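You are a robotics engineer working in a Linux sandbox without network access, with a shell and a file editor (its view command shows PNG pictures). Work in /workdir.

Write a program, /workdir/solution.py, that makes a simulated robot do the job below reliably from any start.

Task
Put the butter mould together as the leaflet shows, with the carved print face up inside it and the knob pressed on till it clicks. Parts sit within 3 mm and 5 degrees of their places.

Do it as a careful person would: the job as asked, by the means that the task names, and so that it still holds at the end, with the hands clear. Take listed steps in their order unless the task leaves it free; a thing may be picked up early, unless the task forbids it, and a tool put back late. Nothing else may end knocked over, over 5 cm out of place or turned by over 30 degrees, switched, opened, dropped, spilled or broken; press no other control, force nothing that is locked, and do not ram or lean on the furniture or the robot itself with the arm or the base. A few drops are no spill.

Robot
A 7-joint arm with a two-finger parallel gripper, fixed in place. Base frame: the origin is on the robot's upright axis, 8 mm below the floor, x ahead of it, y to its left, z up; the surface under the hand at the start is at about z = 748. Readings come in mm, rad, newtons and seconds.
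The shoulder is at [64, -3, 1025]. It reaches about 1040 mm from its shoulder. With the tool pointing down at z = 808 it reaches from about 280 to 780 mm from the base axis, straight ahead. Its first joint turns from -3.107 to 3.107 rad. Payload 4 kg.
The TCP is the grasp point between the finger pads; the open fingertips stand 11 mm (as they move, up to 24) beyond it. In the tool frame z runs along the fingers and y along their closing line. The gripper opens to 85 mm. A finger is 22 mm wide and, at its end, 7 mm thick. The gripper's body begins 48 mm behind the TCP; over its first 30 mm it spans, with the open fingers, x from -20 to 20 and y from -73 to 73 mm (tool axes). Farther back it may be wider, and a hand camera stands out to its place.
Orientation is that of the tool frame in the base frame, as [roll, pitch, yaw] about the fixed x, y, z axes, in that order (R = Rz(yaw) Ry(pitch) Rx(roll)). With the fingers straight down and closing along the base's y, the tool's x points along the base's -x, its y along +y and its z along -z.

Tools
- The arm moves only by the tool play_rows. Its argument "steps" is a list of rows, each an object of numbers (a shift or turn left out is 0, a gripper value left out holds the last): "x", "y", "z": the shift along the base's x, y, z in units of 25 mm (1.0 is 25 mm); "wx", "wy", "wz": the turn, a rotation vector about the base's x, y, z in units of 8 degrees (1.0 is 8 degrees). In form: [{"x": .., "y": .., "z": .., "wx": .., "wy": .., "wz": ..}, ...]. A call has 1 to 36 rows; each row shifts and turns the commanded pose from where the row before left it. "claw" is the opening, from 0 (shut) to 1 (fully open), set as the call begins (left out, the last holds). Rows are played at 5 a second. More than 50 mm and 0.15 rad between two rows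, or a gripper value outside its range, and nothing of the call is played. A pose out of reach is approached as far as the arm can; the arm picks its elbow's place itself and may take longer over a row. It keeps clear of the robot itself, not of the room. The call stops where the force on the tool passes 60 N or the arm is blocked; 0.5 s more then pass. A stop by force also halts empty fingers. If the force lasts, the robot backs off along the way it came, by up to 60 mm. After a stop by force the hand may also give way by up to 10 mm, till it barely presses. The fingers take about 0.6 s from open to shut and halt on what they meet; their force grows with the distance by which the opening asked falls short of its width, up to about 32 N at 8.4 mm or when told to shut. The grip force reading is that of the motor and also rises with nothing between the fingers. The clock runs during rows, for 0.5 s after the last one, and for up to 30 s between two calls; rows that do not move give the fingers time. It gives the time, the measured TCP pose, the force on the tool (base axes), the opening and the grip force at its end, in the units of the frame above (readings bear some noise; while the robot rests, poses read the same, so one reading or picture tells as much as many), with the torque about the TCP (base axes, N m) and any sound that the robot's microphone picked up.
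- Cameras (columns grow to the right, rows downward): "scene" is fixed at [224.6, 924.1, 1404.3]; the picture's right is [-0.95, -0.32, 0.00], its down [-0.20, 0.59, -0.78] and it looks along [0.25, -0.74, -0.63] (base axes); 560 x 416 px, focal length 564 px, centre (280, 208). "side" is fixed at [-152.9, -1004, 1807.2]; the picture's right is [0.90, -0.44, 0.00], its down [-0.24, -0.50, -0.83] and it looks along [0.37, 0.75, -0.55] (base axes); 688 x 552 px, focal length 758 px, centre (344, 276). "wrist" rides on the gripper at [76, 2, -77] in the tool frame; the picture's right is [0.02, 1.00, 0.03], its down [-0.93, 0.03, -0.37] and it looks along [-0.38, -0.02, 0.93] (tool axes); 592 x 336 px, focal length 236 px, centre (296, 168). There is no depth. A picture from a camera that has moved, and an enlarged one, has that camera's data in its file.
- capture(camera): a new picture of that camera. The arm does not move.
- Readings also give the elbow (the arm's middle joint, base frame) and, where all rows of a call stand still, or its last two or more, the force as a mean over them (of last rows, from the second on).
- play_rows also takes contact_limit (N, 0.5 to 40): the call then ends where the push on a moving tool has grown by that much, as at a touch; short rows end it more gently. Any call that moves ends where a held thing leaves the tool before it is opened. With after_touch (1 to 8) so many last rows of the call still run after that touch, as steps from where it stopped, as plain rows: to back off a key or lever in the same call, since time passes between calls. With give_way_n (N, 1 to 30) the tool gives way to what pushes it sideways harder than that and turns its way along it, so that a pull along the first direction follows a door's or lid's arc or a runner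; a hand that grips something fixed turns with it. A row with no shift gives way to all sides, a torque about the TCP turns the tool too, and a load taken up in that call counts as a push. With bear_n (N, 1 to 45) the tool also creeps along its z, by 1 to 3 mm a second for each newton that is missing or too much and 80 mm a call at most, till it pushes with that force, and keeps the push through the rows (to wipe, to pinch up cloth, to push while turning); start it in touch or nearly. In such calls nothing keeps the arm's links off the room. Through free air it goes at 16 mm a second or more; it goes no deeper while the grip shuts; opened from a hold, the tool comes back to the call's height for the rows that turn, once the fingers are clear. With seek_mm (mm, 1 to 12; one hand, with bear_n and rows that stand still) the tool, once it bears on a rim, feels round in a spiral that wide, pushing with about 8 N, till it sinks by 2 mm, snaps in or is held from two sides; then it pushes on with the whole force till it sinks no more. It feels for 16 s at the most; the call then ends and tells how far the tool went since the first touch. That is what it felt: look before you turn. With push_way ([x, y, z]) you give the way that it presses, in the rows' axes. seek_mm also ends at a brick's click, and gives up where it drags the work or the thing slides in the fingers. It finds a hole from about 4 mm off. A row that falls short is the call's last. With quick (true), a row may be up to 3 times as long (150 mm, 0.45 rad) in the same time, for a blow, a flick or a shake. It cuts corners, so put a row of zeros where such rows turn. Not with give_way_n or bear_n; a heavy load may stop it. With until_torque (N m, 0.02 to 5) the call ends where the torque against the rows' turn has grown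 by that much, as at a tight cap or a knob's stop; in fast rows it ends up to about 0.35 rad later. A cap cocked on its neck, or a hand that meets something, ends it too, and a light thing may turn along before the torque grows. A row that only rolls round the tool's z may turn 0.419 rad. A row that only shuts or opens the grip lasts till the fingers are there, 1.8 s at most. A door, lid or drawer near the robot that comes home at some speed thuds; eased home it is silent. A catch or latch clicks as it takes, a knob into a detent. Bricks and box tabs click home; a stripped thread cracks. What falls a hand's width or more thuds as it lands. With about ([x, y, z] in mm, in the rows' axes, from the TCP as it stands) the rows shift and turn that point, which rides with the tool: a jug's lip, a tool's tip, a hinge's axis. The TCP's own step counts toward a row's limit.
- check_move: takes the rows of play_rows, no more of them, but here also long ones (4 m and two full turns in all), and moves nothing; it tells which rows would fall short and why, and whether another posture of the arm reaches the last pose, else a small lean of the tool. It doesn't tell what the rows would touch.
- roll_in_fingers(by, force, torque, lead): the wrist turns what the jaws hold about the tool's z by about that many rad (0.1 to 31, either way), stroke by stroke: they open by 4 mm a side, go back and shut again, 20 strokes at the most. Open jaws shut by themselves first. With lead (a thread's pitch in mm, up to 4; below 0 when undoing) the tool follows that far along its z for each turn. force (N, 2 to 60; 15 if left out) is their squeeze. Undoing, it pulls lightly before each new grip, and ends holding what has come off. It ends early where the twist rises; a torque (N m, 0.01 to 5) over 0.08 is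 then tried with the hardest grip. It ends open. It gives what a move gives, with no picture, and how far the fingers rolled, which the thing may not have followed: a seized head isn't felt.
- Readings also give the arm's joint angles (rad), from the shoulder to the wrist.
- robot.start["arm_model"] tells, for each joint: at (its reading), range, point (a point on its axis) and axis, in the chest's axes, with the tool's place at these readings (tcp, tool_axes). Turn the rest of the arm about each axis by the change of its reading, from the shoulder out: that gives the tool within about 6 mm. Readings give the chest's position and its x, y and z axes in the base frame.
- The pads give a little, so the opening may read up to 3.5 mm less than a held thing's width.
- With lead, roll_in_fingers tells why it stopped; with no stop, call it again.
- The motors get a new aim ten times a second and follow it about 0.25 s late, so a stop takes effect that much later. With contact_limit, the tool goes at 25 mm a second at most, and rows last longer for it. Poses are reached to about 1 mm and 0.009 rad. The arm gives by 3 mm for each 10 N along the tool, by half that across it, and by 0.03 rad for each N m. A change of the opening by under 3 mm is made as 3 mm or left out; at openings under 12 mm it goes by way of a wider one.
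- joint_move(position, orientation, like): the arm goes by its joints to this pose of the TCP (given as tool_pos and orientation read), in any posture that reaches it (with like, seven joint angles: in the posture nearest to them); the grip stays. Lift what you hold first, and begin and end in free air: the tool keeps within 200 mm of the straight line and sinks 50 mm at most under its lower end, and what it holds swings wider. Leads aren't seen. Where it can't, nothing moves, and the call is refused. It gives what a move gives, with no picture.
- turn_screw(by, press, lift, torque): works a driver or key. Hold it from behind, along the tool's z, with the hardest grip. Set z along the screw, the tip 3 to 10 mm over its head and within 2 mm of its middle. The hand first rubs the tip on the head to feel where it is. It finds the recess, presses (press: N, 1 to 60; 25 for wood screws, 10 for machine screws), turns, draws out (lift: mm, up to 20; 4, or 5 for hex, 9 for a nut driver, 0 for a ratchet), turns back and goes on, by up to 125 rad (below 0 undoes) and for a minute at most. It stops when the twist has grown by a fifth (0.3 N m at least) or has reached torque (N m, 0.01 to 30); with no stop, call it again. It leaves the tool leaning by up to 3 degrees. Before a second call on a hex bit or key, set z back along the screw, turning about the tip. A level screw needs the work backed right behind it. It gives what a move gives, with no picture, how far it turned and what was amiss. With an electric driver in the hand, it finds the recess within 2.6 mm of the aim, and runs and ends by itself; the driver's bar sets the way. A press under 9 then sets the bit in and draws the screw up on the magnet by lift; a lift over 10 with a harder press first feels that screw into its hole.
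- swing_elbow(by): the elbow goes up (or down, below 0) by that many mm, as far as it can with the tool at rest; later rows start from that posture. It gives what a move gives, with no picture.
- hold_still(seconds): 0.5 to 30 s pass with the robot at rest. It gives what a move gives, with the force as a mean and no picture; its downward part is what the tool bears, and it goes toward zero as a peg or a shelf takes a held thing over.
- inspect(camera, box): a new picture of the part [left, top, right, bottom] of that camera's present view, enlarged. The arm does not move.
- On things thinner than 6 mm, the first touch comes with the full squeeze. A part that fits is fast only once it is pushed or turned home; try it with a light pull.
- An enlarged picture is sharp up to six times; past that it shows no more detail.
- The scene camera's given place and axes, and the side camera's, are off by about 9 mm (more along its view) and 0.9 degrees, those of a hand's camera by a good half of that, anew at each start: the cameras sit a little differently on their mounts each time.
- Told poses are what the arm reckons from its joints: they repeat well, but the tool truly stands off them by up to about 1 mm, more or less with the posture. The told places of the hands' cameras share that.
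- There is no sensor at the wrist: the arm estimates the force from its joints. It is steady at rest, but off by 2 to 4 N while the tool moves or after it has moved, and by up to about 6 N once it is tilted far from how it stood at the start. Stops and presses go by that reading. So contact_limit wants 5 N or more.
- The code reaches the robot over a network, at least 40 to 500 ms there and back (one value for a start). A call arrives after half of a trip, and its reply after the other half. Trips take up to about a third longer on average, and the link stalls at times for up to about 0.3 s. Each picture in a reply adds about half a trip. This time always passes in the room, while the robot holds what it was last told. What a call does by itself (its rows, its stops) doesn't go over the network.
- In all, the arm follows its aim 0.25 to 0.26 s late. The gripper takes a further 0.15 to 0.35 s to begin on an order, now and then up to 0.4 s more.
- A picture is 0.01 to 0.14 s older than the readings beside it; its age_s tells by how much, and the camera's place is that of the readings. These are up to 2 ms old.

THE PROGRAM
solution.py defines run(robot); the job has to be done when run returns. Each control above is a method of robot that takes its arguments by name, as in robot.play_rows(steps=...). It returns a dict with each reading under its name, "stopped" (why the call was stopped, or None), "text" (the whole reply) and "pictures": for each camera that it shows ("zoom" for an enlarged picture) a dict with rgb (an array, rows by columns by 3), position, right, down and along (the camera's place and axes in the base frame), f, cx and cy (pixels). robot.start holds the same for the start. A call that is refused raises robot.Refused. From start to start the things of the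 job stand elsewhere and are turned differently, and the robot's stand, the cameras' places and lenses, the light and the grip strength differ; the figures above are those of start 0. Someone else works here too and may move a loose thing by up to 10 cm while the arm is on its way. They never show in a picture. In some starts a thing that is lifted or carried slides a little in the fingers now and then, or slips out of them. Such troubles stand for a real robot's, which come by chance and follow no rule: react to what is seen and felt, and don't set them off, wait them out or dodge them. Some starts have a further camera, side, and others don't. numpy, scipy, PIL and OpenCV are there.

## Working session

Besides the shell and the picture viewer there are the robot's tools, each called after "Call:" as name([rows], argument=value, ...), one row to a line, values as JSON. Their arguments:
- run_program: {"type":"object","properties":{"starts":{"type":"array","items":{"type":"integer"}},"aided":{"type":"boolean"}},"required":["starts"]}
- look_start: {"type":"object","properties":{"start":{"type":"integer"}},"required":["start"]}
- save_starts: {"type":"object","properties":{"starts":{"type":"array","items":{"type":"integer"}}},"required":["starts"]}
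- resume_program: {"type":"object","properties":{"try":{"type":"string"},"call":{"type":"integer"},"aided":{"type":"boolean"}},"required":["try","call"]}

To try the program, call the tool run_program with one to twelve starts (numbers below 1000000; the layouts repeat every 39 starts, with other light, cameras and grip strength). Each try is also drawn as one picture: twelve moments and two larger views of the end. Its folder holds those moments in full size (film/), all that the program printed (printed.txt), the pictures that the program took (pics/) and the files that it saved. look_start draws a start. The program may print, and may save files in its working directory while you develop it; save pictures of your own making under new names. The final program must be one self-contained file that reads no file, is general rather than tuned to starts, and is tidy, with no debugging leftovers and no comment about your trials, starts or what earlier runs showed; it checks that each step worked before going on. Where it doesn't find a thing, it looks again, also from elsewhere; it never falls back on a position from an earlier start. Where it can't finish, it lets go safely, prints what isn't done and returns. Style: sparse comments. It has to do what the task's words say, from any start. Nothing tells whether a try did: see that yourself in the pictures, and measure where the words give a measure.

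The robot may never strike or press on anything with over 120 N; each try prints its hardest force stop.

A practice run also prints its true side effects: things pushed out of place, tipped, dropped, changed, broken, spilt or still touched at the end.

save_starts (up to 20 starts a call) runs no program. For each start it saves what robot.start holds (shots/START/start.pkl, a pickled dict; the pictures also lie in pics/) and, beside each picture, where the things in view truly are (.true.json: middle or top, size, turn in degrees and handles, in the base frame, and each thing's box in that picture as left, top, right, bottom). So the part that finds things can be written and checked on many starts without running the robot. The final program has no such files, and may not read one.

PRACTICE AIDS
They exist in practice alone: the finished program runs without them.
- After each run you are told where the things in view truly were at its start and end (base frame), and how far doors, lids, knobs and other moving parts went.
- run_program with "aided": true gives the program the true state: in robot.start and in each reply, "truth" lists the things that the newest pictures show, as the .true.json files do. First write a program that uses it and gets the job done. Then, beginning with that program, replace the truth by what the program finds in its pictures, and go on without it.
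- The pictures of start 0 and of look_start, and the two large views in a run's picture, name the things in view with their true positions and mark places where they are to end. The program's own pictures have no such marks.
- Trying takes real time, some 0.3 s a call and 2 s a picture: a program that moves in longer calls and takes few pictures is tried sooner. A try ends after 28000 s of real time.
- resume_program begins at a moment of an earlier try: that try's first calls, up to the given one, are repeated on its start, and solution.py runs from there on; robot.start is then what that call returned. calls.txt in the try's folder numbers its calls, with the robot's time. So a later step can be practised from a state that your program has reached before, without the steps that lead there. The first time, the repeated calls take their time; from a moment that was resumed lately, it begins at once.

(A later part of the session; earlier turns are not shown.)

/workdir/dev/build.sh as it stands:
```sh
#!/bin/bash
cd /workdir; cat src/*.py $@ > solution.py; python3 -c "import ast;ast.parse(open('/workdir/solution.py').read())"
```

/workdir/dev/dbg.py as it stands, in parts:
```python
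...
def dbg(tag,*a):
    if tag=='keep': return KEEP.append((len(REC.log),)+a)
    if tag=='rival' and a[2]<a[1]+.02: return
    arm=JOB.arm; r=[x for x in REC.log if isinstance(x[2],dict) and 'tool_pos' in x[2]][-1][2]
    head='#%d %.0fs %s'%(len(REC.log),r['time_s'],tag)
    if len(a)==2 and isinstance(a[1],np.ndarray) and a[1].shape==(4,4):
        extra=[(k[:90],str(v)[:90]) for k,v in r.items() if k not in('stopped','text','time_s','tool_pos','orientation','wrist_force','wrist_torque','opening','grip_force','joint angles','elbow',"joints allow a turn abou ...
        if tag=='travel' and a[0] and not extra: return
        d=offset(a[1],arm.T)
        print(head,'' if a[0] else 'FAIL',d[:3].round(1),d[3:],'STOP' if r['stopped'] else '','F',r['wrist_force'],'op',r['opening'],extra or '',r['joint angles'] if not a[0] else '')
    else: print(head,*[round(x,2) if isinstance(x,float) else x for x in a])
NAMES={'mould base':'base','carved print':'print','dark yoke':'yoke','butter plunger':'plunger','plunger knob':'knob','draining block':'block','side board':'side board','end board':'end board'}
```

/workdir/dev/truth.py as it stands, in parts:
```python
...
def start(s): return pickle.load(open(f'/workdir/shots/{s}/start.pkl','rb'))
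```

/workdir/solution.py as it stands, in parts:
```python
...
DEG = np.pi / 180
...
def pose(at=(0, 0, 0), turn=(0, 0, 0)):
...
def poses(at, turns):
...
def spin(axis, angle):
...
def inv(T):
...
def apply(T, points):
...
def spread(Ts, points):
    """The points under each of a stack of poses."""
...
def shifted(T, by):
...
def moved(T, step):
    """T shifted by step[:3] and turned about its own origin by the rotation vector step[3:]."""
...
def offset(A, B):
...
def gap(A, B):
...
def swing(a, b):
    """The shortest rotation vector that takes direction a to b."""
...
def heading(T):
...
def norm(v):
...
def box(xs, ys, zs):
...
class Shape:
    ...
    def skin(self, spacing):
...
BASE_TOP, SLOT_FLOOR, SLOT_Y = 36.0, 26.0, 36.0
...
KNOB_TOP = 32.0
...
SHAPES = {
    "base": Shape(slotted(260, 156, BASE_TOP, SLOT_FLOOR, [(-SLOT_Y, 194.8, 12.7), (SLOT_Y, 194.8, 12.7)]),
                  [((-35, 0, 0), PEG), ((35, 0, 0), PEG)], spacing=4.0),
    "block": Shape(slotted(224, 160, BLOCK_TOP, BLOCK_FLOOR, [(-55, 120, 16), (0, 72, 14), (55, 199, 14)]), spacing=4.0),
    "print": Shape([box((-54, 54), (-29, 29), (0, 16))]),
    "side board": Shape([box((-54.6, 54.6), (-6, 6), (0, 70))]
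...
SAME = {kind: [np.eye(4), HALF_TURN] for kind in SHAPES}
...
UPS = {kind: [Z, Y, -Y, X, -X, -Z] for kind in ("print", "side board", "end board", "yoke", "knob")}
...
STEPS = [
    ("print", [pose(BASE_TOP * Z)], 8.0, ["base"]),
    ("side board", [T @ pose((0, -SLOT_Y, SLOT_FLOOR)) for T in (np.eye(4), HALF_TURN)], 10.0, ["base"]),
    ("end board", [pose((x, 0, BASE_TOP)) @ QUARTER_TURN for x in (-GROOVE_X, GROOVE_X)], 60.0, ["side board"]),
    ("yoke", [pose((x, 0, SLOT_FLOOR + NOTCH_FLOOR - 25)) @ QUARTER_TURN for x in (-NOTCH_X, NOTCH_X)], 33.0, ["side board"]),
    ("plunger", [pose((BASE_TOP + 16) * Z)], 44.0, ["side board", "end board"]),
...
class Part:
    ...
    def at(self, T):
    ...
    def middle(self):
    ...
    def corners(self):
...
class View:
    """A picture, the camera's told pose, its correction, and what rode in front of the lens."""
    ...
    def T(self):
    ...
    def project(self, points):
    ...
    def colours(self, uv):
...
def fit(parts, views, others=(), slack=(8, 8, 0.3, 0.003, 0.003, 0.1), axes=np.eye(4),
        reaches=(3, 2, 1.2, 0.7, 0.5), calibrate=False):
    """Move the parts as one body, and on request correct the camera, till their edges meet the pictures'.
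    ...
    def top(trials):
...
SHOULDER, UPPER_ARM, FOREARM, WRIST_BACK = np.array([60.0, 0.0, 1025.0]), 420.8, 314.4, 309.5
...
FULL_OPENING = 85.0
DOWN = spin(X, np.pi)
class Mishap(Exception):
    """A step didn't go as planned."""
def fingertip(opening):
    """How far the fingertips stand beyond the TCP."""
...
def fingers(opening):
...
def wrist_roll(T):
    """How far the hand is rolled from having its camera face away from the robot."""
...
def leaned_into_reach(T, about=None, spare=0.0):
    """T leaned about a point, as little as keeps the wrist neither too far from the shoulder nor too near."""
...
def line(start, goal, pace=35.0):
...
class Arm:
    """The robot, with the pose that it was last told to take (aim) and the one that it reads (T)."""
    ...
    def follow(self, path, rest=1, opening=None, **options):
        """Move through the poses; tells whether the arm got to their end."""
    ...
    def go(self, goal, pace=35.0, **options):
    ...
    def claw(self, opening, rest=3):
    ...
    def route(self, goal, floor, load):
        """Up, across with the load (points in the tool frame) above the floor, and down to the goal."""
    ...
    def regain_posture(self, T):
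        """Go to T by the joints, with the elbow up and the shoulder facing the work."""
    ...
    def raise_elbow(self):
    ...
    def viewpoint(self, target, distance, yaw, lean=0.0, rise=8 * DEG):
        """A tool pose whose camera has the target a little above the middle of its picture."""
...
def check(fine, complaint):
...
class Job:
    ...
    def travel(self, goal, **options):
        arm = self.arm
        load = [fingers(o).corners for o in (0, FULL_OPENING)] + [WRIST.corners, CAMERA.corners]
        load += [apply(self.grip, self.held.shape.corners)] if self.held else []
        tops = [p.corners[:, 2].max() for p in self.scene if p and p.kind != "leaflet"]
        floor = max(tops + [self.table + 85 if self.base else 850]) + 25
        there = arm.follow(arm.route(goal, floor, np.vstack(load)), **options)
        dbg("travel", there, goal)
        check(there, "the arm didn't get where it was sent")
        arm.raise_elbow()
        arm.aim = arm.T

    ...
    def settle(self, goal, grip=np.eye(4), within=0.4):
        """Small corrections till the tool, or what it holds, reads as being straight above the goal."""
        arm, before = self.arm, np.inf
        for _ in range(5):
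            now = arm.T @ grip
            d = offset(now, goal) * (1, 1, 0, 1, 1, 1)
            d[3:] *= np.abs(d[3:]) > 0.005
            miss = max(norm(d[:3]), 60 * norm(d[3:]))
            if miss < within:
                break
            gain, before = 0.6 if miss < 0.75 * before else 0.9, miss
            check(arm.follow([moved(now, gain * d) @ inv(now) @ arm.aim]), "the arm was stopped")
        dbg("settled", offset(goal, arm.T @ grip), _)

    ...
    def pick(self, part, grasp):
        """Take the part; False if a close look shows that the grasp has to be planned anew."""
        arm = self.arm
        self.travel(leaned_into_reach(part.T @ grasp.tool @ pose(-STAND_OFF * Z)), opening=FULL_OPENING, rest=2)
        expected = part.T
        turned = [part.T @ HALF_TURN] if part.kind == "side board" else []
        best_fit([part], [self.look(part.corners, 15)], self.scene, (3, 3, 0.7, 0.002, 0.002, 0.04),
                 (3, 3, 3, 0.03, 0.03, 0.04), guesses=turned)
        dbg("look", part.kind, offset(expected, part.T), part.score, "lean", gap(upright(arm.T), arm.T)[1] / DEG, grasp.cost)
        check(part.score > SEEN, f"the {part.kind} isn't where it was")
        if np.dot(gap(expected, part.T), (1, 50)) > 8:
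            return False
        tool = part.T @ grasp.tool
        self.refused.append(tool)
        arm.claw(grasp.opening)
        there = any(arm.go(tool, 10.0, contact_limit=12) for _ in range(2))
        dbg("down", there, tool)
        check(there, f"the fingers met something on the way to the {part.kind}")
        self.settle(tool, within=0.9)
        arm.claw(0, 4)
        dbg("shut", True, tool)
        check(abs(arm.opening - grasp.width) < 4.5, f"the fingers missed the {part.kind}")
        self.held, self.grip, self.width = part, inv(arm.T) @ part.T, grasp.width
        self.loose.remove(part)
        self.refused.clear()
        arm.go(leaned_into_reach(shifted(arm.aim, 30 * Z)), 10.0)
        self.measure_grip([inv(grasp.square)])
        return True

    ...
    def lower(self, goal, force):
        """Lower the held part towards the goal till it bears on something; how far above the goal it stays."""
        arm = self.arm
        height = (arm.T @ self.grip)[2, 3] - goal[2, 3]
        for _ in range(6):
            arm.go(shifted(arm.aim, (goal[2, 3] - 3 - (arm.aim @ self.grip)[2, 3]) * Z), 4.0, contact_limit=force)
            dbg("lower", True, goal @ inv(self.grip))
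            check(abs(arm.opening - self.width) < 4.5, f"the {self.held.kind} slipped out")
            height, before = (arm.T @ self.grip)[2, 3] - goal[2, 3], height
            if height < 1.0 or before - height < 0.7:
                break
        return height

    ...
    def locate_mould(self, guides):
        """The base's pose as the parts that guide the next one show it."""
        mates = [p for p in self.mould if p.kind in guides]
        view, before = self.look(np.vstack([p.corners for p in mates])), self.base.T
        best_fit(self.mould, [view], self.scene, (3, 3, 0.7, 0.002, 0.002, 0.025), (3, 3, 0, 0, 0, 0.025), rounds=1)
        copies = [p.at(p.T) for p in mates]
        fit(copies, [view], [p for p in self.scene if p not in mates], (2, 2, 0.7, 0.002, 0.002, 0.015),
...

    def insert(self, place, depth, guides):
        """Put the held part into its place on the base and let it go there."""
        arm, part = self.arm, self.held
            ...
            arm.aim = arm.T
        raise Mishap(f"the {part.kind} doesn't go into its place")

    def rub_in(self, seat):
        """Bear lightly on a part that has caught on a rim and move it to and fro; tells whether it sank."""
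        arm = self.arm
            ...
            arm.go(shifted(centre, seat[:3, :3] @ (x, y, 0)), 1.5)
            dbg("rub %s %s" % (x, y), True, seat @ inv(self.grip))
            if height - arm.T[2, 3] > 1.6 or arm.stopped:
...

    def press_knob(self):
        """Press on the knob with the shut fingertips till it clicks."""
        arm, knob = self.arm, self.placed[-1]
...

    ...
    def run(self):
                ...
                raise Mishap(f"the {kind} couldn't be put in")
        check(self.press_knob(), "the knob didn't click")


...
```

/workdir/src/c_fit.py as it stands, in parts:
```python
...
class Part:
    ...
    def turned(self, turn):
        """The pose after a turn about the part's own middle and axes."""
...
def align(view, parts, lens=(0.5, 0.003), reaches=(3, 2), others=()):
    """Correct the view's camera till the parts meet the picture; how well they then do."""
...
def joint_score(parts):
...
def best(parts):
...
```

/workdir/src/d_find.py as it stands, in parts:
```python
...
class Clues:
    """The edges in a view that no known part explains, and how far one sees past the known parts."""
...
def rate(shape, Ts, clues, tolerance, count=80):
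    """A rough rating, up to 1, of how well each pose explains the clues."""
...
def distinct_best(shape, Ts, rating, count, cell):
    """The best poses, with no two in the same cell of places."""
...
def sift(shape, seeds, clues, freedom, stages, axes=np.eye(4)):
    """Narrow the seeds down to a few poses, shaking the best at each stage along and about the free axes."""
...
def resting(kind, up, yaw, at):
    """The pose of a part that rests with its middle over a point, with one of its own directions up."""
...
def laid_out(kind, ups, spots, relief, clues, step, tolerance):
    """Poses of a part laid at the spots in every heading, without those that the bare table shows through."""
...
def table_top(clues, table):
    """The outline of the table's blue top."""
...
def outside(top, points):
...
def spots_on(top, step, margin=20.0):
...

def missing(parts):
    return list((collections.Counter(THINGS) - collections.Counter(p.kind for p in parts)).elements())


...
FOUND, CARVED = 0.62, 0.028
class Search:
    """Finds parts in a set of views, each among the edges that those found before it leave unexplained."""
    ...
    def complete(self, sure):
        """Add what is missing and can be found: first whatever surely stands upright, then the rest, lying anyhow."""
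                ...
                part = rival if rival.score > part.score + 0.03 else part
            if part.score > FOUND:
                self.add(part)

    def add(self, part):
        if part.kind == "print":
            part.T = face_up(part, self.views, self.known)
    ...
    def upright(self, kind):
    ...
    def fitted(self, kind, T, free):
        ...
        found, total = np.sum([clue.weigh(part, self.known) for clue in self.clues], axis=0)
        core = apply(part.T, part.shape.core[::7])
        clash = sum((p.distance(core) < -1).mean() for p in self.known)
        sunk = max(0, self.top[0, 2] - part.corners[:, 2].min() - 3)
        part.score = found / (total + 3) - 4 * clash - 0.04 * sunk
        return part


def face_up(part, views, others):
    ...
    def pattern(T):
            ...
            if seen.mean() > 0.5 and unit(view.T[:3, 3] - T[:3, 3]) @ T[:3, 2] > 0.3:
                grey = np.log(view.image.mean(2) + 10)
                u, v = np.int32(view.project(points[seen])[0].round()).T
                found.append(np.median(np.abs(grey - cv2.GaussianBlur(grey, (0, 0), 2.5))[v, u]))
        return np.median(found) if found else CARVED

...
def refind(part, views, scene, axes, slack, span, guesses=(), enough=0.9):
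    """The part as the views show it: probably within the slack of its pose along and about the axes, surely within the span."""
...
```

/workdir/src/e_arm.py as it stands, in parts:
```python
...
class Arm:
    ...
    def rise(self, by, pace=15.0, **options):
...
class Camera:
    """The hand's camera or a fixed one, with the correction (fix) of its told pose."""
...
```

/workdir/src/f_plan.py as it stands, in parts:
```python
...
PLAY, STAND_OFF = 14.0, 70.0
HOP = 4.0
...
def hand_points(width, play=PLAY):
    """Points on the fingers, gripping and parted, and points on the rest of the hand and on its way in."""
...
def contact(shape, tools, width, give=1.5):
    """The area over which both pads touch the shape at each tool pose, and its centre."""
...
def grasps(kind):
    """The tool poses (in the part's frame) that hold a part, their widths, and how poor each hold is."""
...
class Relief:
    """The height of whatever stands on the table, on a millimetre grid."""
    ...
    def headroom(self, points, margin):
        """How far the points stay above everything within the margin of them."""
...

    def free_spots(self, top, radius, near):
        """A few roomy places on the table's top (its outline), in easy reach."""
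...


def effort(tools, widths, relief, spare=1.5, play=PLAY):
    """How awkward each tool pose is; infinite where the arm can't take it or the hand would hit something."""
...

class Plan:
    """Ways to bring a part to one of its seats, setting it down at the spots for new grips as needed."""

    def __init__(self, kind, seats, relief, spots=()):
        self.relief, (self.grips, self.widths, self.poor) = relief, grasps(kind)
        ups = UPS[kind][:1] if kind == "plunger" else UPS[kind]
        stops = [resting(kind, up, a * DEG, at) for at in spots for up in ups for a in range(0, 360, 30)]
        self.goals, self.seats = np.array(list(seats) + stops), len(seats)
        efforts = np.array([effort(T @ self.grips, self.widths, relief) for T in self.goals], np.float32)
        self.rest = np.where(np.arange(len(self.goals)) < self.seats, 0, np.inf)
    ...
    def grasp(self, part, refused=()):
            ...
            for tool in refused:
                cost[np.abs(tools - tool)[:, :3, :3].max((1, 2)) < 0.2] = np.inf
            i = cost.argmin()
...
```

```bash
cd /workdir && python3 - <<'E'
def sub(path,a,b):
    s=open(path).read(); assert s.count(a)==1,(path,a,s.count(a)); open(path,'w').write(s.replace(a,b))
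sub('src/d_find.py','''                grey = np.log(view.image.mean(2) + 10)
                u, v = np.int32(view.project(points[seen])[0].round()).T
                found.append(np.median(np.abs(grey - cv2.GaussianBlur(grey, (0, 0), 2.5))[v, u]))
''','''                grey = np.log(view.colours(view.project(points)[0]).mean(1) + 20).reshape(-1, 17)
                found.append(np.median(np.abs(grey - cv2.GaussianBlur(grey, (0, 0), 2.5)).ravel()[seen]))
''')
p='src/f_plan.py'; s=open(p).read()
i,j=s.index('    def free_spots'),s.index('def effort')
s=s[:i]+'''    def room(self, top, points):
        """The distance from each point to the nearest thing, or to the rim of the table's top."""
        free = cv2.fillConvexPoly(np.zeros(self.height.shape, np.uint8), cv2.convexHull(self.cells(top)), 1)
        cells = self.cells(points)
        return cv2.distanceTransform(free * (self.height < self.table + 1), cv2.DIST_L2, 5)[cells[..., 1], cells[..., 0]]

    def stops(self, top, part):
        """Poses in which the part can rest at a few roomy spots in easy reach."""
        spots = spots_on(top, 20.0)
        room, out = self.room(top, spots), norm((spots - SHOULDER)[:, :2])
        merit = np.minimum(room, part.shape.radius + 60) - 0.3 * np.abs(out - 500) - 0.05 * norm(spots - part.middle) \\
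            - 0.3 * np.maximum(outside(top, spots) + 150, 0)
        chosen = []
        for i in np.argsort(-merit):
            if room[i] > 40 and 360 < out[i] < 680 and all(norm(spots[i] - s) > 120 for s in chosen):
                chosen.append(spots[i])
        ups = [Z] if part.kind == "plunger" else UPS[part.kind]
        Ts = np.reshape([resting(part.kind, up, a * DEG, at) for at in chosen[:4] for up in ups for a in range(0, 360, 30)], (-1, 4, 4))
        return Ts[self.room(top, spread(Ts, part.shape.skin(15.0))).min(1) > 15]


'''+s[j:]
i,j=s.index('class Plan'),s.index('        efforts = np.array')
s=s[:i]+'''class Plan:
    """Ways to bring a part to one of its seats, setting it down at the stops for new grips as needed."""

    def __init__(self, kind, seats, relief, stops=()):
        self.relief, (self.grips, self.widths, self.poor) = relief, grasps(kind)
        self.goals, self.seats = np.array([*seats, *stops]), len(seats)
'''+s[j:]
s=s.replace('''                cost[np.abs(tools - tool)[:, :3, :3].max((1, 2)) < 0.2] = np.inf''','''                cost[(np.abs(tools - tool) < (0.2, 0.2, 0.2, 20)).all((1, 2))] += 3''')
open(p,'w').write(s)
E
cat > src/g_job.py <<'E'


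# ---------------------------------------------------------------- keeping track of the table

TABLE = 745.0
STATIONS = [(400, -150), (620, -150), (620, 150), (600, 450), (400, 450), (400, 150)]
CLEARANCE = 24.0
IN_SIGHT = 8.0
SEATS = {kind: places for kind, places, _, _ in STEPS}


class Bench:
    """Where everything stands, and the moves and looks that keep this up to date."""

    def __init__(self, robot):
        self.arm = Arm(robot)
        self.eye, self.onlooker = Camera(self.arm, "wrist"), None
        self.table, self.top, self.base = TABLE, None, None
        self.placed, self.loose = [], []
        self.held, self.grip, self.width = None, None, None

    @property
    def mould(self):
        return [self.base] + self.placed if self.base else []

    @property
    def scene(self):
        return self.mould + self.loose

    def besides(self, part):
        return [p for p in self.scene if p is not part]

    def seat_of(self, part):
        """The part's nearest place on the base."""
        seat = min((self.base.T @ place @ same for place in SEATS[part.kind] for same in SAME[part.kind]),
                   key=lambda T: np.dot(gap(T, part.T), (1, 50)))
        return seat @ spin(Z, heading(part.T) - heading(seat)) if part.kind == "knob" else seat

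    def seated(self, part, high=0.0, within=2.8, askew=4.5 * DEG):
        """Whether the part is in its place, or no more than so high above it."""
        if part.kind not in SEATS:
            return False
        seat = self.seat_of(part)
        off = part.middle - part.at(seat).middle
        off[2] -= np.clip(off[2], 0, max(high, 3.5 * (part.kind == "knob")))
        return norm(off) < within and gap(seat, part.T)[1] < askew

    def sort(self, parts):
        self.placed = [p for p in parts if self.seated(p)]
        self.loose = [p for p in parts if p not in self.mould]
        for part in self.placed:
            part.T = self.seat_of(part)

    def lift(self):
        """A function that tells by how much a pose is too low. The empty hand goes high, a part low."""
        relief, floor = Relief(self.table, self.scene), self.table + (0 if self.held else 125)
        load = [*hand_points(self.width), apply(self.grip, self.held.shape.skin(20.0))] if self.held \
            else hand_points(0, FULL_OPENING)

        def lacking(T):
            points = apply(T, np.vstack(load))
            return max(CLEARANCE - relief.headroom(points, 22), floor - points[:, 2].min())
        return lacking

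    def travel(self, goal, **options):
        arm = self.arm
        there = arm.follow(arm.route(goal, self.lift()), 2, **options)
        dbg("travel", there, goal)
        self.check_hold()
        check(not arm.stopped, "the arm was stopped on its way")
        arm.raise_elbow()
        arm.aim = arm.T
        return there

    def check_hold(self):
        part = self.held
        if part and (abs(self.arm.opening - self.width) > 4.5 or "left the tool" in self.arm.text):
            self.held = None
            raise Mishap(f"the {part.kind} slipped out of the fingers")

    def look_from(self, viewpoint, opening, points=None):
        self.travel(leaned_into_reach(shifted(viewpoint, max(0, self.lift()(viewpoint)) * Z)), opening=opening)
        return self.eye.view(points, 20)

    def look_round(self, centre, stances, opening=FULL_OPENING, points=None):
        """Views of the centre from all sides; a stance is a yaw and a lean in degrees, and a distance."""
        bearing = np.arctan2(*(centre - SHOULDER)[1::-1])
        return [self.look_from(self.eye.viewpoint(centre, distance, bearing + yaw * DEG, lean * DEG), opening, points)
                for yaw, lean, distance in stances[::-1 if wrist_roll(self.arm.T) > 0 else 1]]

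    def side_views(self, points, moving=None):
        """The fixed camera's view of the points, provided that it agrees with what is known to stand round them."""
        if not self.onlooker:
            return []
        view = self.onlooker.view(points, 50)
        agreement = align(view, self.besides(moving), (1.5, 0.001), (4, 3, 2, 1), [moving] if moving else [])
        dbg("low", "side view", agreement, 0.6)
        return [view] if agreement > 0.45 else []

    def survey(self):
        """Look over the whole table, and again from other sides as long as something is missing."""
        for yaw in (0, 70 * DEG, -70 * DEG):
            views = [self.look_from(self.eye.viewpoint(np.r_[spot, self.table], 390, yaw, 20 * DEG, 2 * DEG), 0)
                     for spot in STATIONS[::1 if self.arm.T[1, 3] < 150 else -1]]
            dbg("keep", "survey")
            if self.base or self.find_base(views):
                self.review(views)
            if not missing(self.scene):
                break
        check(self.base, "the mould base isn't to be seen")
        self.onlooker = self.onlooker or self.calibrated(Camera(self.arm, "scene"))

    def find_base(self, views):
        """Find the base, then measure it and the hand camera's true place together, from all round."""
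        bases = [Part("base", T) for T in base_poses(views, self.table)]
        for base in bases:
            fit([base], views, slack=(15, 15, 15, 0.0005, 0.0005, 0.1), reaches=(12, 10, 8, 6, 4, 3, 2, 1.2), lens=(8, 0.02))
            for view in views:
                view.fix = self.eye.fix
        base = best(bases)
        dbg("bases", [round(b.score, 2) for b in bases], base.middle)
        if base.score < 0.55:
            return False
        stances = [(-125, 20, 230), (-60, -10, 230), (0, 25, 200), (60, -10, 230), (125, 20, 230)]
        fix = fit([base], self.look_round(apply(base.T, BASE_TOP * Z), stances, 0, base.corners),
                  slack=(10, 10, 10, 0.0005, 0.0005, 0.1), reaches=(10, 10, 8, 8, 6, 4, 3, 2, 1.2, 0.7, 0.5), lens=(8, 0.02))
        dbg("cal", offset(np.eye(4), fix), base.score)
        if base.score < FOUND:
            return False
        self.base, self.table, self.eye.fix = base, base.T[2, 3], fix
        for view in views:
            view.fix = fix
        self.top = table_top([Clues(view) for view in views], self.table)
        return True

    def calibrated(self, camera):
        """The fixed camera, corrected so that it shows the things where the hand's camera found them."""
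        view, centre = View(self.arm.robot.start["pictures"][camera.name], np.eye(4)), self.base.middle
        shifts, clues = box(*[np.arange(-60, 61, 4.0)] * 2, (0,)) @ view.T[:3, :3].T, [Clues(view)]
        shift = shifts[sum(rate(p.shape, poses(shifts, 0 * shifts) @ p.T, clues, 4) for p in self.scene).argmax()]
        view.fix = pose(turn=swing(*apply(inv(view.T), [centre + shift, centre])))
        align(view, self.scene, (15, 0.02), (8, 6, 4, 3, 2, 1.2))
        camera.fix = view.fix
        view = camera.view(self.base.corners, 50)
        agreement = align(view, self.scene, (5, 0.005), (3, 2, 1.2, 0.7, 0.5))
        camera.fix = view.fix
        dbg("onlooker", agreement, offset(np.eye(4), camera.fix))
        return camera if agreement > 0.55 else None

    def inspect_mould(self):
        centre, points = apply(self.base.T, 70 * Z), np.vstack([self.base.corners, apply(self.base.T, 165 * Z)])
        views = self.look_round(centre, [(yaw, -15, 290) for yaw in (-125, -45, 45, 125)], points=points)
        self.review(views, centre, 100)

    def review(self, views, centre=np.zeros(3), radius=np.inf):
        """Bring what is known round the centre up to date with the views, and search them for what is missing."""
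        def completed(parts):
            return Search(views, parts, self.top, centre, radius).complete(sure) if missing(parts) else parts

        dbg("keep", "review", [(p.kind, p.T) for p in self.scene], self.top, centre, radius, self.eye.fix)
        sure, earlier, doubted = 0.8 if self.loose else 0.66, self.scene[1:], []
        self.track_mould(views)
        self.loose = [p for p in completed(self.scene) if p not in self.mould]
        for part in earlier:
            if part.kind != "leaflet" and norm((part.corners - centre)[:, :2]).min() < radius:
                found = self.relocate(part, views)
                dbg("reviewed", part.kind, offset(part.T, found.T), found.score, found.shown)
                if found.shown > IN_SIGHT:
                    part.T, part.score = found.T if found.score > 0.55 else part.T, found.score
                    doubted += [part] * int(found.score < FOUND)
        parts = completed([p for p in self.scene if p not in doubted]) if doubted else self.scene
        for part in doubted:
            if part.score > 0.42 and part.kind in missing(parts) and overlap(part, parts) < 0.1:
                parts.append(part)
        self.sort(parts)
        dbg("known", len(self.placed), "placed; missing", missing(self.scene))

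    def track_mould(self, views):
        def fitted(T):
            parts = [p.at(T @ inv(self.base.T) @ p.T) for p in self.mould]
            fit(parts, views, self.loose, (6, 6, 0.3, 0.0005, 0.0005, 0.05), reaches=(6, 4, 3, 2, 1.2, 0.7))
            return parts

        found = fitted(self.base.T)
        if found[0].shown > 4 * IN_SIGHT and found[0].score < 0.55:
            found = max([found] + [fitted(T @ same) for T in base_poses(views, self.table) for same in SAME["base"]], key=joint_score)
        dbg("tracked", offset(self.base.T, found[0].T), found[0].score, found[0].shown)
        if found[0].shown > 4 * IN_SIGHT and found[0].score > 0.55:
            for part, copy in zip(self.mould, found):
                part.T = copy.T
        for view in views:
            align(view, self.scene)

    def relocate(self, part, views, guesses=()):
        """The part as the views show it, near where it is known to be."""
        if self.seated(part, 60, 6, 0.3):
            slack, span = (1, 1, 2, 0.025, 0.025, 0.015), [(0, 0, 0, -0.18, -0.18, 0), (0, 0, 30, 0.18, 0.18, 0)]
        else:
            tilt = 0.003 if np.abs(part.T[2, :3]).max() > np.cos(1 * DEG) else 0.015
            slack, span = (3, 3, 0.7, tilt, tilt, 0.04), np.outer((-1, 1), (15, 15, 0, 0, 0, 0.18))
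        return refind(part, views, self.besides(part), pose(part.middle), slack, span, guesses, 0.8)
E
cat > src/h_job.py <<'E'


# ---------------------------------------------------------------- the job

HOVER = 22.0
STAGES, PATIENCE = 70, 9
STROKES = [(2, 0), (-2, 0), (0, 1.6), (0, -1.6), (3.5, 0), (-3.5, 0), (-2, 2.6), (2, 2.6), (2, -2.6), (-2, -2.6)]


class Job(Bench):
    def __init__(self, robot):
        super().__init__(robot)
        self.mishaps, self.tried = collections.Counter(), []

    @property
    def convincing(self):
        """The score that a close look has to reach; less is asked once looks from all round have been taken too."""
        return max(0.58 - 0.08 * self.mishaps[len(self.placed)], 0.4)

    @property
    def carried(self):
        return self.held.at(self.arm.T @ self.grip)

    def settle(self, goal, grip=np.eye(4), within=0.4):
        """Small corrections till the tool, or what it holds, reads as being straight above the goal."""
        arm, before = self.arm, np.inf
        for _ in range(5):
            now = arm.T @ grip
            d = offset(now, goal) * (1, 1, 0, 1, 1, 1)
            d[3:] *= np.abs(d[3:]) > 0.005
            miss = max(norm(d[:3]), 60 * norm(d[3:]))
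            if miss < within:
                break
            gain, before = 0.6 if miss < 0.75 * before else 0.9, miss
            self.move(moved(now, gain * d) @ inv(now) @ arm.aim)
        dbg("settled", offset(goal, arm.T @ grip), _)

    def move(self, goal, pace=12.0):
        there = self.arm.go(goal, pace)
        dbg("travel", there, goal)
        self.check_hold()
        check(there, "the arm didn't get where it was sent")

    # taking

    def pick(self, part, grasp):
        """Take the part; False if a close look shows that the grasp has to be planned anew."""
        arm = self.arm
        self.tried.append(part.T @ grasp.tool)
        self.travel(leaned_into_reach(part.T @ grasp.tool @ pose(-STAND_OFF * Z)), opening=FULL_OPENING)
        views = [self.eye.view(part.corners, 20)] + self.side_views(part.corners, part)
        found = self.relocate(part, views, [part.turned(np.pi * Z)] * (part.kind == "side board"))
        dbg("look", part.kind, offset(part.T, found.T), found.score, "lean", gap(upright(arm.T), arm.T)[1] / DEG, grasp.cost)
        if found.score < self.convincing:
            raise Mishap(f"the {part.kind} isn't where it was", part.middle)
        change, part.T = np.dot(gap(part.T, found.T), (1, 50)), found.T
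        if change > 8:
            self.tried.pop()
            return False
        tool = part.T @ grasp.tool
        arm.claw(grasp.opening)
        there = any(arm.go(tool, 10.0, contact_limit=12) for _ in range(2))
        dbg("down", there, tool)
        check(there, f"the fingers didn't get round the {part.kind}")
        self.settle(tool, within=0.9)
        arm.claw(0, 4)
        dbg("shut", True, tool)
        check(abs(arm.opening - grasp.width) < 4.5, f"the fingers missed the {part.kind}")
        self.held, self.grip, self.width = part, inv(arm.T) @ part.T, grasp.width
        self.loose.remove(part)
        self.tried.clear()
        arm.rise(28, 10.0, rest=2)
        if not self.measure_grip([inv(grasp.square)]) or contact(part.shape, inv(self.grip)[None], self.width, 3.5)[0] < 70:
            self.lower(part.T, 7)
            self.release()
            raise Mishap(f"the {part.kind} didn't lie well in the fingers", part.middle)
        return True

    def measure_grip(self, guesses=()):
        """See how the part lies in the fingers: it may have slid along the pads or turned about their closing line."""
        self.check_hold()
        part, tool = self.carried, self.arm.T
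        views = [self.eye.view(part.corners, 12)] + self.side_views(part.corners, part)
        dbg("keep", "grip", part.kind, part.T, tool, self.eye.fix, self.onlooker and self.onlooker.fix, [(p.kind, p.T) for p in self.scene])
        slack = (2, 0.7, 2, 0.006, 0.03, 0.1 if part.kind in ("plunger", "knob") else 0.008)
        found = refind(part, views, self.scene, tool, slack, [(-21, 0, -12, 0, -0.9, 0), (21, 0, 42, 0, 0.9, 0)],
                       [tool @ grip for grip in guesses])
        dbg("inhand", offset(self.grip, inv(tool) @ found.T), found.score, contact(part.shape, (inv(found.T) @ tool)[None], self.width, 3.5)[0])
        if found.score > self.convincing - 0.05:
            self.grip = inv(tool) @ found.T
        return found.score > self.convincing - 0.05

    # putting

    def lower(self, goal, force):
        """Lower the held part towards the goal till it bears on something; how far above the goal it stays."""
        arm = self.arm
        height = self.carried.T[2, 3] - goal[2, 3]
        for _ in range(6):
            arm.go(shifted(arm.aim, (goal[2, 3] - 3 - (arm.aim @ self.grip)[2, 3]) * Z), 4.0, contact_limit=force)
            dbg("lower", True, goal @ inv(self.grip))
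            self.check_hold()
            height, before = self.carried.T[2, 3] - goal[2, 3], height
            if height < 1.0 or before - height < 0.7:
                break
        return height

    def release(self):
        part, self.held = self.held, None
        part.T = self.arm.T @ self.grip
        self.loose.append(part)
        self.withdraw(self.width + 9)

    def withdraw(self, opening):
        arm = self.arm
        arm.claw(opening, 4)
        arm.go(leaned_into_reach(arm.aim @ pose(-STAND_OFF * Z)), 15.0)
        arm.claw(FULL_OPENING)

    def set_down(self, goal):
        part = self.held
        check(self.travel(leaned_into_reach(shifted(goal, 30 * Z) @ inv(self.grip))), "the arm didn't reach a free spot")
        if self.measure_grip():
            self.move(shifted(goal, 8 * Z) @ inv(self.grip))
            self.settle(goal, self.grip)
        self.lower(goal, 7)
        self.release()
        part.T = shifted(goal, (part.middle - part.at(goal).middle) * (1, 1, 0))

    def put_aside(self):
        plan = self.plan_aside(self.carried)
        goal, cost = plan.goal(inv(self.grip), self.width)
        check(np.isfinite(cost), f"there is no room to put the {self.held.kind} aside")
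        self.set_down(plan.goals[goal])

    def let_go(self):
        """Lower the held part onto whatever is under it and open the fingers."""
        part = self.carried
        self.lower(shifted(part.T, (self.table - part.corners[:, 2].min()) * Z), 7)
        self.release()

    def locate_mould(self, guides):
        """The base's pose as the parts that guide the next one show it."""
        mates = [p for p in self.mould if p.kind in guides]
        views = [self.eye.view(np.vstack([p.corners for p in mates]), screens=[self.carried])]
        copies = [p.at(p.T) for p in self.mould]
        fit(copies, views, self.loose, (3, 3, 0.4, 0.001, 0.001, 0.025), reaches=(4, 3, 2, 1.2, 0.7, 0.5))
        rough, near = copies[0].T, [c for c in copies if c.kind in guides]
        place = inv(near[0].T) @ rough
        fit(near, views, copies + self.loose, (2, 2, 0.7, 0.002, 0.002, 0.015), reaches=(2, 1.5, 1, 0.7, 0.5, 0.4))
        dbg("mould", offset(self.base.T, rough), joint_score(copies), offset(rough, near[0].T @ place), joint_score(near))
        check(joint_score(near) > self.convincing - 0.05, "the mould isn't as it was")
        return near[0].T @ place

    def insert(self, place, depth, guides):
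        """Put the held part into its place on the base and let it go there."""
        arm, part = self.arm, self.held
        arm.clicked = False
        self.travel(leaned_into_reach(shifted(self.base.T @ place, (depth + HOVER) * Z) @ inv(self.grip)))
        for _ in range(3):
            check(self.measure_grip(), f"the {part.kind} can't be made out in the fingers")
            seat = self.locate_mould(guides) @ place
            self.move(shifted(seat, (depth + 4) * Z) @ inv(self.grip))
            self.settle(seat, self.grip)
            if self.work_in(seat):
                self.release()
                return self.confirm(part)
            arm.rise(seat[2, 3] + depth + HOVER - self.carried.T[2, 3], 8.0, rest=2)
        raise Mishap(f"the {part.kind} doesn't go into its place")

    def work_in(self, seat):
        """Lower the part into its seat, easing it over a rim that it catches on; tells whether it got home."""
        home = 4.0 if self.held.kind == "knob" else 1.8
        for _ in range(4):
            if self.lower(seat, 12) < home:
                return True
            expected = self.carried
            self.measure_grip()
            if norm(self.carried.corners - expected.corners).max() > 2.5:
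                self.arm.rise(5)
                self.settle(seat, self.grip, 0.8)
            elif not self.rub_in(seat):
                break
        return False

    def rub_in(self, seat):
        """Bear lightly on a part that has caught on a rim and move it to and fro; tells whether it sank."""
        arm = self.arm
        centre, height = shifted(arm.aim, (arm.T[2, 3] - arm.aim[2, 3] - 2.5) * Z), arm.T[2, 3]
        for x, y in STROKES:
            arm.go(shifted(centre, seat[:3, :3] @ (x, y, 0)), 1.5)
            dbg("rub %s %s" % (x, y), True, seat @ inv(self.grip))
            self.check_hold()
            if height - arm.T[2, 3] > 1.6 or arm.stopped:
                break
        return height - arm.T[2, 3] > 1.6

    def confirm(self, part):
        """Count the part as placed if the cameras show it in its place."""
        part.T = self.seat_of(part)
        views = [self.eye.view(part.corners, 35)]
        fit(self.mould, views, self.loose, (3, 3, 0.1, 0.0002, 0.0002, 0.025))
        found = self.relocate(part, views + self.side_views(part.corners, part))
        dbg("placed", part.kind, offset(part.T, found.T), found.score)
        check(found.score > FOUND and self.seated(found), f"it isn't clear that the {part.kind} is in its place")
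        self.sort(self.scene)

    # pressing

    def touch(self, part, point):
        """Set the shut fingertips on a point of the part."""
        arm = self.arm
        tools = np.array([leaned_into_reach(pose(point, a * DEG * Z) @ DOWN @ pose(-fingertip(0) * Z), point, 15)
                          for a in range(0, 360, 15)])
        cost = effort(tools, np.zeros(len(tools)), Relief(self.table, self.besides(part)), play=0)
        cost += [0.1 * gap(arm.T, T)[1] for T in tools]
        check(np.isfinite(cost.min()), f"the fingers can't get at the {part.kind}")
        tool = tools[cost.argmin()]
        self.travel(shifted(tool, 30 * Z), opening=0)
        self.move(shifted(tool, 10 * Z))
        self.settle(tool, within=0.9)
        arm.go(shifted(arm.aim, -13 * Z), 4.0, contact_limit=8)
        dbg("touch", True, tool)

    def press_home(self, part):
        """Press a part that has stuck on its way in, at its higher end."""
        reach = 0 if part.shape.turned else 0.4 * part.shape.hi[0]
        seat = part.at(self.seat_of(part))
        ends = apply(part.T, part.shape.middle + np.outer((0, -reach, reach), X)
                     + np.sign(part.T[2, 2]) * (part.shape.hi - part.shape.middle) * Z)
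        self.touch(part, ends[(ends[:, 2] + (0.5, 0, 0)).argmax()])
        self.arm.go(shifted(self.arm.aim, (seat.middle[2] - part.middle[2] - 4) * Z), 4.0, contact_limit=12)
        dbg("pressed", True, self.arm.aim)
        self.arm.rise(STAND_OFF)
        self.arm.claw(FULL_OPENING)
        self.confirm(part)

    def press_knob(self):
        """Press on the knob with the shut fingertips till it clicks."""
        arm, knob = self.arm, next(p for p in self.placed if p.kind == "knob")
        self.touch(knob, apply(knob.T, KNOB_TOP * Z))
        for force in (25, 45):
            if not arm.clicked:
                arm.follow([], 12, bear_n=force, push_way=[0, 0, -1])
                dbg("press", True, arm.aim)
        arm.aim = arm.T
        if not arm.clicked:
            arm.go(shifted(arm.aim, -3.5 * Z), 1.0, rest=4)
            dbg("harder", True, arm.aim)
        arm.rise(55)
        check(arm.clicked, "the knob didn't click")

    # the steps

    def plan(self, part, seats, roomy):
        relief = Relief(self.table, self.besides(part))
        return Plan(part.kind, seats, relief, relief.stops(self.top, part) if roomy else ())

    def plan_aside(self, part):
        relief = Relief(self.table, self.besides(part))
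        stops = relief.stops(self.top, part)
        check(len(stops), f"there is no room to put the {part.kind} aside")
        return Plan(part.kind, stops, relief)

    def on_base(self, part):
        points = apply(inv(self.base.T) @ part.T, part.shape.core)
        return part.kind in SEATS and ((np.abs(points[:, :2]) < (110, 70)).all(1) & (points[:, 2] > SLOT_FLOOR)).any()

    def advance(self, kind, places, depth, guides):
        """One stage of bringing a part of this kind to a free place: take it, and set it down or put it in."""
        taken = [p.middle for p in self.placed if p.kind == kind]
        places = [place @ same for place in places for same in SAME[kind]
                  if all(norm(apply(self.base.T @ place, SHAPES[kind].middle) - m) > 10 for m in taken)]
        seats = [self.base.T @ place for place in places]
        strays = sorted(filter(self.on_base, self.loose), key=lambda p: p.middle[2])
        parts = strays[-1:] or [p for p in self.loose if p.kind == kind]
        part = parts[0]
        if part.kind == kind and self.seated(part, depth - 3, 4, 0.25) and self.mishaps[len(self.placed)] % 3:
            return self.press_home(part)
        if part.kind != kind:
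            grasp = self.plan_aside(part).grasp(part, self.tried[:-1])
        else:
            for roomy in (False, True):
                grasp, part = min(((self.plan(p, seats, roomy).grasp(p, self.tried[:-1]), p) for p in parts),
                                  key=lambda way: way[0].cost)
                if grasp.cost < HOP + 1:
                    break
        check(np.isfinite(grasp.cost), f"there is no way to take the {part.kind}")
        if not self.pick(part, grasp):
            return
        if part.kind != kind:
            return self.put_aside()
        for roomy in (False, True):
            plan = self.plan(part, seats, roomy)
            goal, cost = plan.goal(inv(self.grip), self.width)
            if cost < HOP + 1:
                break
        dbg("goal", goal, len(seats), cost, plan.goals[goal][2, :3], plan.goals[goal][:3, 3])
        if not np.isfinite(cost):
            self.put_aside()
        elif goal < len(seats):
            self.insert(places[goal], depth, guides)
        else:
            self.set_down(plan.goals[goal])

    def steps_left(self):
        return [step for step in STEPS if sum(p.kind == step[0] for p in self.placed) < len(step[1])]

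    def free_hand(self):
        if self.held:
            try:
                self.put_aside()
            except Mishap:
                if self.held:
                    self.let_go()
                raise
        else:
            self.withdraw(self.arm.opening + 10 * (self.arm.opening > 3))

    def recover(self, where):
        """Empty the hand and find out how things stand now, beginning where the trouble was."""
        self.free_hand()
        if self.base:
            centre = np.r_[where[:2], self.table + 30]
            at_mould = norm((centre - self.base.middle)[:2]) < 100 and not missing(self.scene)
            if at_mould:
                self.inspect_mould()
            if missing(self.scene) or not at_mould:
                self.review(self.look_round(centre, [(yaw, -10, 330) for yaw in (-125, -45, 45, 125)]), centre, 170)
        if missing(self.scene):
            self.survey()

    def assemble(self):
        """Work through the steps, looking again after each mishap; returns why it had to stop short, if it did."""
        trouble, inspected = None, False
        for _ in range(STAGES):
            try:
                if trouble is not None:
                    self.recover(trouble)
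                elif not self.base:
                    self.arm.regain_posture(pose((480, 100, 1000)) @ DOWN)
                    self.survey()
                trouble, left = None, self.steps_left()
                if left and all(p.kind != left[0][0] for p in self.loose):
                    return f"the {left[0][0]} is nowhere to be seen"
                if left:
                    self.advance(*left[0])
                elif not self.arm.clicked:
                    self.press_knob()
                elif not inspected:
                    self.inspect_mould()
                    inspected = True
                else:
                    return None
            except (Mishap, self.arm.robot.Refused) as mishap:
                print(f"Looking again: {mishap.args[0]}.")
                dbg("MISHAP")
                trouble = mishap.args[1] if isinstance(mishap, Mishap) and mishap.args[1:] else self.arm.T[:3, 3]
                self.mishaps[len(self.placed)] += 1
                if self.mishaps[len(self.placed)] > PATIENCE:
                    return mishap.args[0]
        return "it took too many tries"

    def stand_back(self):
        try:
            if self.held:
                self.free_hand()
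        except Mishap as mishap:
            print(f"While letting go: {mishap.args[0]}.")
        self.withdraw(self.arm.opening + 10)
        self.arm.rise(max(0.0, self.table + 250 - self.arm.T[2, 3]), 30.0)


def run(robot):
    job = Job(robot)
    dbg("job", job)
    reason = job.assemble()
    job.stand_back()
    if reason:
        undone = [f"placing the {step[0]}" for step in job.steps_left()] + ["pressing the knob on"] * (not job.arm.clicked)
        print(f"Stopped because {reason}. Not done: {', '.join(undone) or 'the last check'}.")
    else:
        print("The butter mould is assembled and the knob has clicked.")
E
python3 - <<'E'
def sub(path,a,b):
    s=open(path).read(); assert s.count(a)==1,(path,a,s.count(a)); open(path,'w').write(s.replace(a,b))
sub('src/d_find.py','''def missing(parts):''','''def base_poses(views, table):
    """A few rough poses, one of which should be the base's."""
    shape, clues = SHAPES["base"], [Clues(view) for view in views]
    seeds = laid_out("base", [Z], spots_on(table_top(clues, table), 12), Relief(table, []), clues, 12, 10)
    Ts = sift(shape, np.vstack([seeds, [np.eye(4)]]), clues, (1, 1, 0.5, 0, 0, 1), [(14, 200, 10), (10, 60, 20), (6, 60, 0)])
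    return [shifted(T, (table - T[2, 3]) * Z) for T in distinct_best(shape, Ts, -np.arange(len(Ts)), 3, 60)]


def overlap(part, others):
    core = apply(part.T, part.shape.core[::7])
    return sum((p.distance(core) < -1).mean() for p in others)


def missing(parts):''')
sub('src/d_find.py','''        core = apply(part.T, part.shape.core[::7])
        clash = sum((p.distance(core) < -1).mean() for p in self.known)
''','')
sub('src/d_find.py','4 * clash','4 * overlap(part, self.known)')
sub('src/d_find.py','''            if part.score > FOUND:
                self.add(part)

''','''            if part.score > FOUND:
                self.add(part)
        return self.known

''')
sub('dev/dbg.py',"""    if tag=='keep'""","""    if tag=='job': globals()['JOB']=a[0]; return
    if tag=='low' and a[1]>a[2]: return
    if tag=='keep'""")
E
mv src/g_job.py src/g_bench.py; dev/build.sh dev/dbg.py dev/wrap.py; python3 -m pyflakes solution.py 2>/dev/null | head; wc solution.py
```

```text
 1827 11097 90775 solution.py
```

Call:
run_program(starts=[39,42,45])

```text
start 39: the program crashed; ended at 223 s after 106 calls; force stops 0; side effects: none; picture: runs/018_start39/film.png
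truly, at the start (base frame, mm): mould base middle [458.0, 288.0, 770.0], turned 7.0 degrees; carved print middle [686.0, 369.0, 756.0], turned 127.0 degrees; side board middle [571.0, 528.0, 792.0], turned 98.0 degrees; end board middle [517.0, 520.0, 787.0], turned -84.0 degrees; dark yoke middle [390.0, 458.0, 771.0], turned 99.0 degrees; side board middle [522.0, -85.0, 792.0], turned -87.0 degrees; end board middle [467.0, -87.0, 787.0], turned 93.0 degrees; dark yoke middle [492.0, 144.0, 771.0], turned -11.0 degrees; butter plunger middle [634.0, -4.0, 791.0], turned -96.0 degrees; plunger knob middle [708.0, 152.0, 764.0], turned 163.0 degrees
truly, at the end (base frame, mm): mould base middle [458.0, 288.0, 770.0], turned 7.0 degrees; carved print middle [458.0, 288.0, 792.0], turned -172.0 degrees; side board middle [454.0, 323.0, 809.0], turned -173.0 degrees; end board middle [517.0, 520.0, 787.0], turned -84.0 degrees; dark yoke middle [390.0, 458.0, 771.0], turned 99.0 degrees; side board middle [463.0, 252.0, 809.0], turned 7.0 degrees; end board middle [467.0, -87.0, 787.0], turned 93.0 degrees; dark yoke middle [492.0, 144.0, 771.0], turned -11.0 degrees; butter plunger middle [634.0, -4.0, 791.0], turned -96.0 degrees; plunger knob middle [708.0, 152.0, 764.0], turned 163.0 degrees; draining block middle [517.0, 520.0, 759.0], turned -82.0 degrees

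cpu 31 s
Traceback (most recent call last):
  File "solution.py", line 1824, in run
    with contextlib.redirect_stdout(out if robot is not None else sys.stdout): _run(r)
                                                                               ~~~~^^^
  File "solution.py", line 1755, in run
    reason = job.assemble()
  File "solution.py", line 1725, in assemble
    self.advance(*left[0])
    ~~~~~~~~~~~~^^^^^^^^^^
  File "solution.py", line 1667, in advance
    if not self.pick(part, grasp):
           ~~~~~~~~~^^^^^^^^^^^^^
  File "solution.py", line 1430, in pick
    found = self.relocate(part, views, [part.turned(np.pi * Z)] * (part.kind == "side board"))
  File "solution.py", line 1378, in relocate
    return refind(part, views, self.besides(part), pose(part.middle), slack, span, guesses, 0.8)
  File "solution.py", line 823, in refind
    dbg("rival", found.score, rival.score)
    ~~~^^^^^^^^^^^^^^^^^^^^^^^^^^^^^^^^^^^
  File "solution.py", line 1769, in dbg
    if tag=='rival' and a[2]<a[1]+.02: return
                        ~^^^
IndexError: tuple index out of range

start 42: the program crashed; ended at 108 s after 38 calls; force stops 0; side effects: mould print is still touched; picture: runs/018_start42/film.png
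truly, at the start (base frame, mm): mould base middle [450.0, 115.0, 760.0], turned -92.0 degrees; carved print middle [639.0, 273.0, 746.0], turned 11.0 degrees; side board middle [503.0, 437.0, 782.0], turned 106.0 degrees; end board middle [450.0, 422.0, 777.0], turned -74.0 degrees; dark yoke middle [397.0, 406.0, 771.0], turned 106.0 degrees; side board middle [586.0, -169.0, 782.0], turned -84.0 degrees; end board middle [532.0, -175.0, 777.0], turned -86.0 degrees; dark yoke middle [477.0, -181.0, 771.0], turned 96.0 degrees; butter plunger middle [727.0, -184.0, 782.0], turned -29.0 degrees; plunger knob middle [705.0, 65.0, 754.0], turned -94.0 degrees; draining block middle [532.0, -175.0, 749.0], turned -84.0 degrees
truly, at the end (base frame, mm): mould base middle [450.0, 115.0, 760.0], turned -92.0 degrees; carved print middle [451.0, 114.0, 813.0], turned 88.0 degrees; side board middle [503.0, 437.0, 782.0], turned 106.0 degrees; end board middle [450.0, 422.0, 777.0], turned -74.0 degrees; dark yoke middle [397.0, 406.0, 771.0], turned 106.0 degrees; side board middle [586.0, -169.0, 782.0], turned -84.0 degrees; end board middle [532.0, -175.0, 777.0], turned -86.0 degrees; dark yoke middle [477.0, -181.0, 771.0], turned 96.0 degrees; butter plunger middle [727.0, -184.0, 782.0], turned -29.0 degrees; plunger knob middle [705.0, 65.0, 754.0], turned -94.0 degrees; draining block middle [532.0, -175.0, 749.0], turned -84.0 degrees; draining block middle [450.0, 422.0, 749.0], turned -74.0 degrees; leaflet middle [861.0, 142.0, 871.0], turned -89.0 degrees

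cpu 23 s
Traceback (most recent call last):
  File "solution.py", line 1824, in run
    with contextlib.redirect_stdout(out if robot is not None else sys.stdout): _run(r)
                                                                               ~~~~^^^
  File "solution.py", line 1755, in run
    reason = job.assemble()
  File "solution.py", line 1725, in assemble
    self.advance(*left[0])
    ~~~~~~~~~~~~^^^^^^^^^^
  File "solution.py", line 1680, in advance
    self.insert(places[goal], depth, guides)
    ~~~~~~~~~~~^^^^^^^^^^^^^^^^^^^^^^^^^^^^^
  File "solution.py", line 1539, in insert
    check(self.measure_grip(), f"the {part.kind} can't be made out in the fingers")
          ~~~~~~~~~~~~~~~~~^^
  File "solution.py", line 1464, in measure_grip
    found = refind(part, views, self.scene, tool, slack, [(-21, 0, -12, 0, -0.9, 0), (21, 0, 42, 0, 0.9, 0)],
  File "solution.py", line 823, in refind
    dbg("rival", found.score, rival.score)
    ~~~^^^^^^^^^^^^^^^^^^^^^^^^^^^^^^^^^^^
  File "solution.py", line 1769, in dbg
    if tag=='rival' and a[2]<a[1]+.02: return
                        ~^^^
IndexError: tuple index out of range

start 45: the program crashed; ended at 222 s after 119 calls; force stops 0; side effects: mould end0 is still touched; picture: runs/018_start45/film.png
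truly, at the start (base frame, mm): mould base middle [489.0, 154.0, 762.0], turned -73.0 degrees; carved print middle [666.0, 325.0, 748.0], turned 117.0 degrees; side board middle [556.0, 436.0, 784.0], turned 89.0 degrees; end board middle [501.0, 437.0, 779.0], turned 89.0 degrees; dark yoke middle [366.0, 441.0, 763.0], turned 104.0 degrees; side board middle [602.0, -125.0, 784.0], turned -94.0 degrees; end board middle [547.0, -120.0, 779.0], turned 86.0 degrees; dark yoke middle [365.0, 59.0, 763.0], turned 109.0 degrees; butter plunger middle [686.0, 89.0, 783.0], turned -92.0 degrees; plunger knob middle [673.0, 198.0, 756.0], turned -132.0 degrees; draining block middle [501.0, 437.0, 751.0], turned -91.0 degrees
truly, at the end (base frame, mm): mould base middle [489.0, 154.0, 762.0], turned -73.0 degrees; carved print middle [489.0, 155.0, 784.0], turned 107.0 degrees; side board middle [524.0, 166.0, 801.0], turned 107.0 degrees; end board middle [508.0, 97.0, 885.0], turned 18.0 degrees; dark yoke middle [366.0, 441.0, 763.0], turned 104.0 degrees; side board middle [455.0, 144.0, 801.0], turned -73.0 degrees; end board middle [547.0, -120.0, 779.0], turned 86.0 degrees; dark yoke middle [365.0, 59.0, 763.0], turned 109.0 degrees; butter plunger middle [686.0, 89.0, 783.0], turned -92.0 degrees; plunger knob middle [673.0, 198.0, 756.0], turned -132.0 degrees; draining block middle [547.0, -120.0, 751.0], turned -94.0 degrees; leaflet middle [857.0, 124.0, 872.0], turned -89.0 degrees; draining block middle [501.0, 437.0, 751.0], turned -91.0 degrees

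cpu 30 s
Traceback (most recent call last):
  File "solution.py", line 1824, in run
    with contextlib.redirect_stdout(out if robot is not None else sys.stdout): _run(r)
                                                                               ~~~~^^^
  File "solution.py", line 1755, in run
    reason = job.assemble()
  File "solution.py", line 1725, in assemble
    self.advance(*left[0])
    ~~~~~~~~~~~~^^^^^^^^^^
  File "solution.py", line 1680, in advance
    self.insert(places[goal], depth, guides)
    ~~~~~~~~~~~^^^^^^^^^^^^^^^^^^^^^^^^^^^^^
  File "solution.py", line 1539, in insert
    check(self.measure_grip(), f"the {part.kind} can't be made out in the fingers")
          ~~~~~~~~~~~~~~~~~^^
  File "solution.py", line 1464, in measure_grip
    found = refind(part, views, self.scene, tool, slack, [(-21, 0, -12, 0, -0.9, 0), (21, 0, 42, 0, 0.9, 0)],
  File "solution.py", line 823, in refind
    dbg("rival", found.score, rival.score)
    ~~~^^^^^^^^^^^^^^^^^^^^^^^^^^^^^^^^^^^
  File "solution.py", line 1769, in dbg
    if tag=='rival' and a[2]<a[1]+.02: return
                        ~^^^
IndexError: tuple index out of range
```

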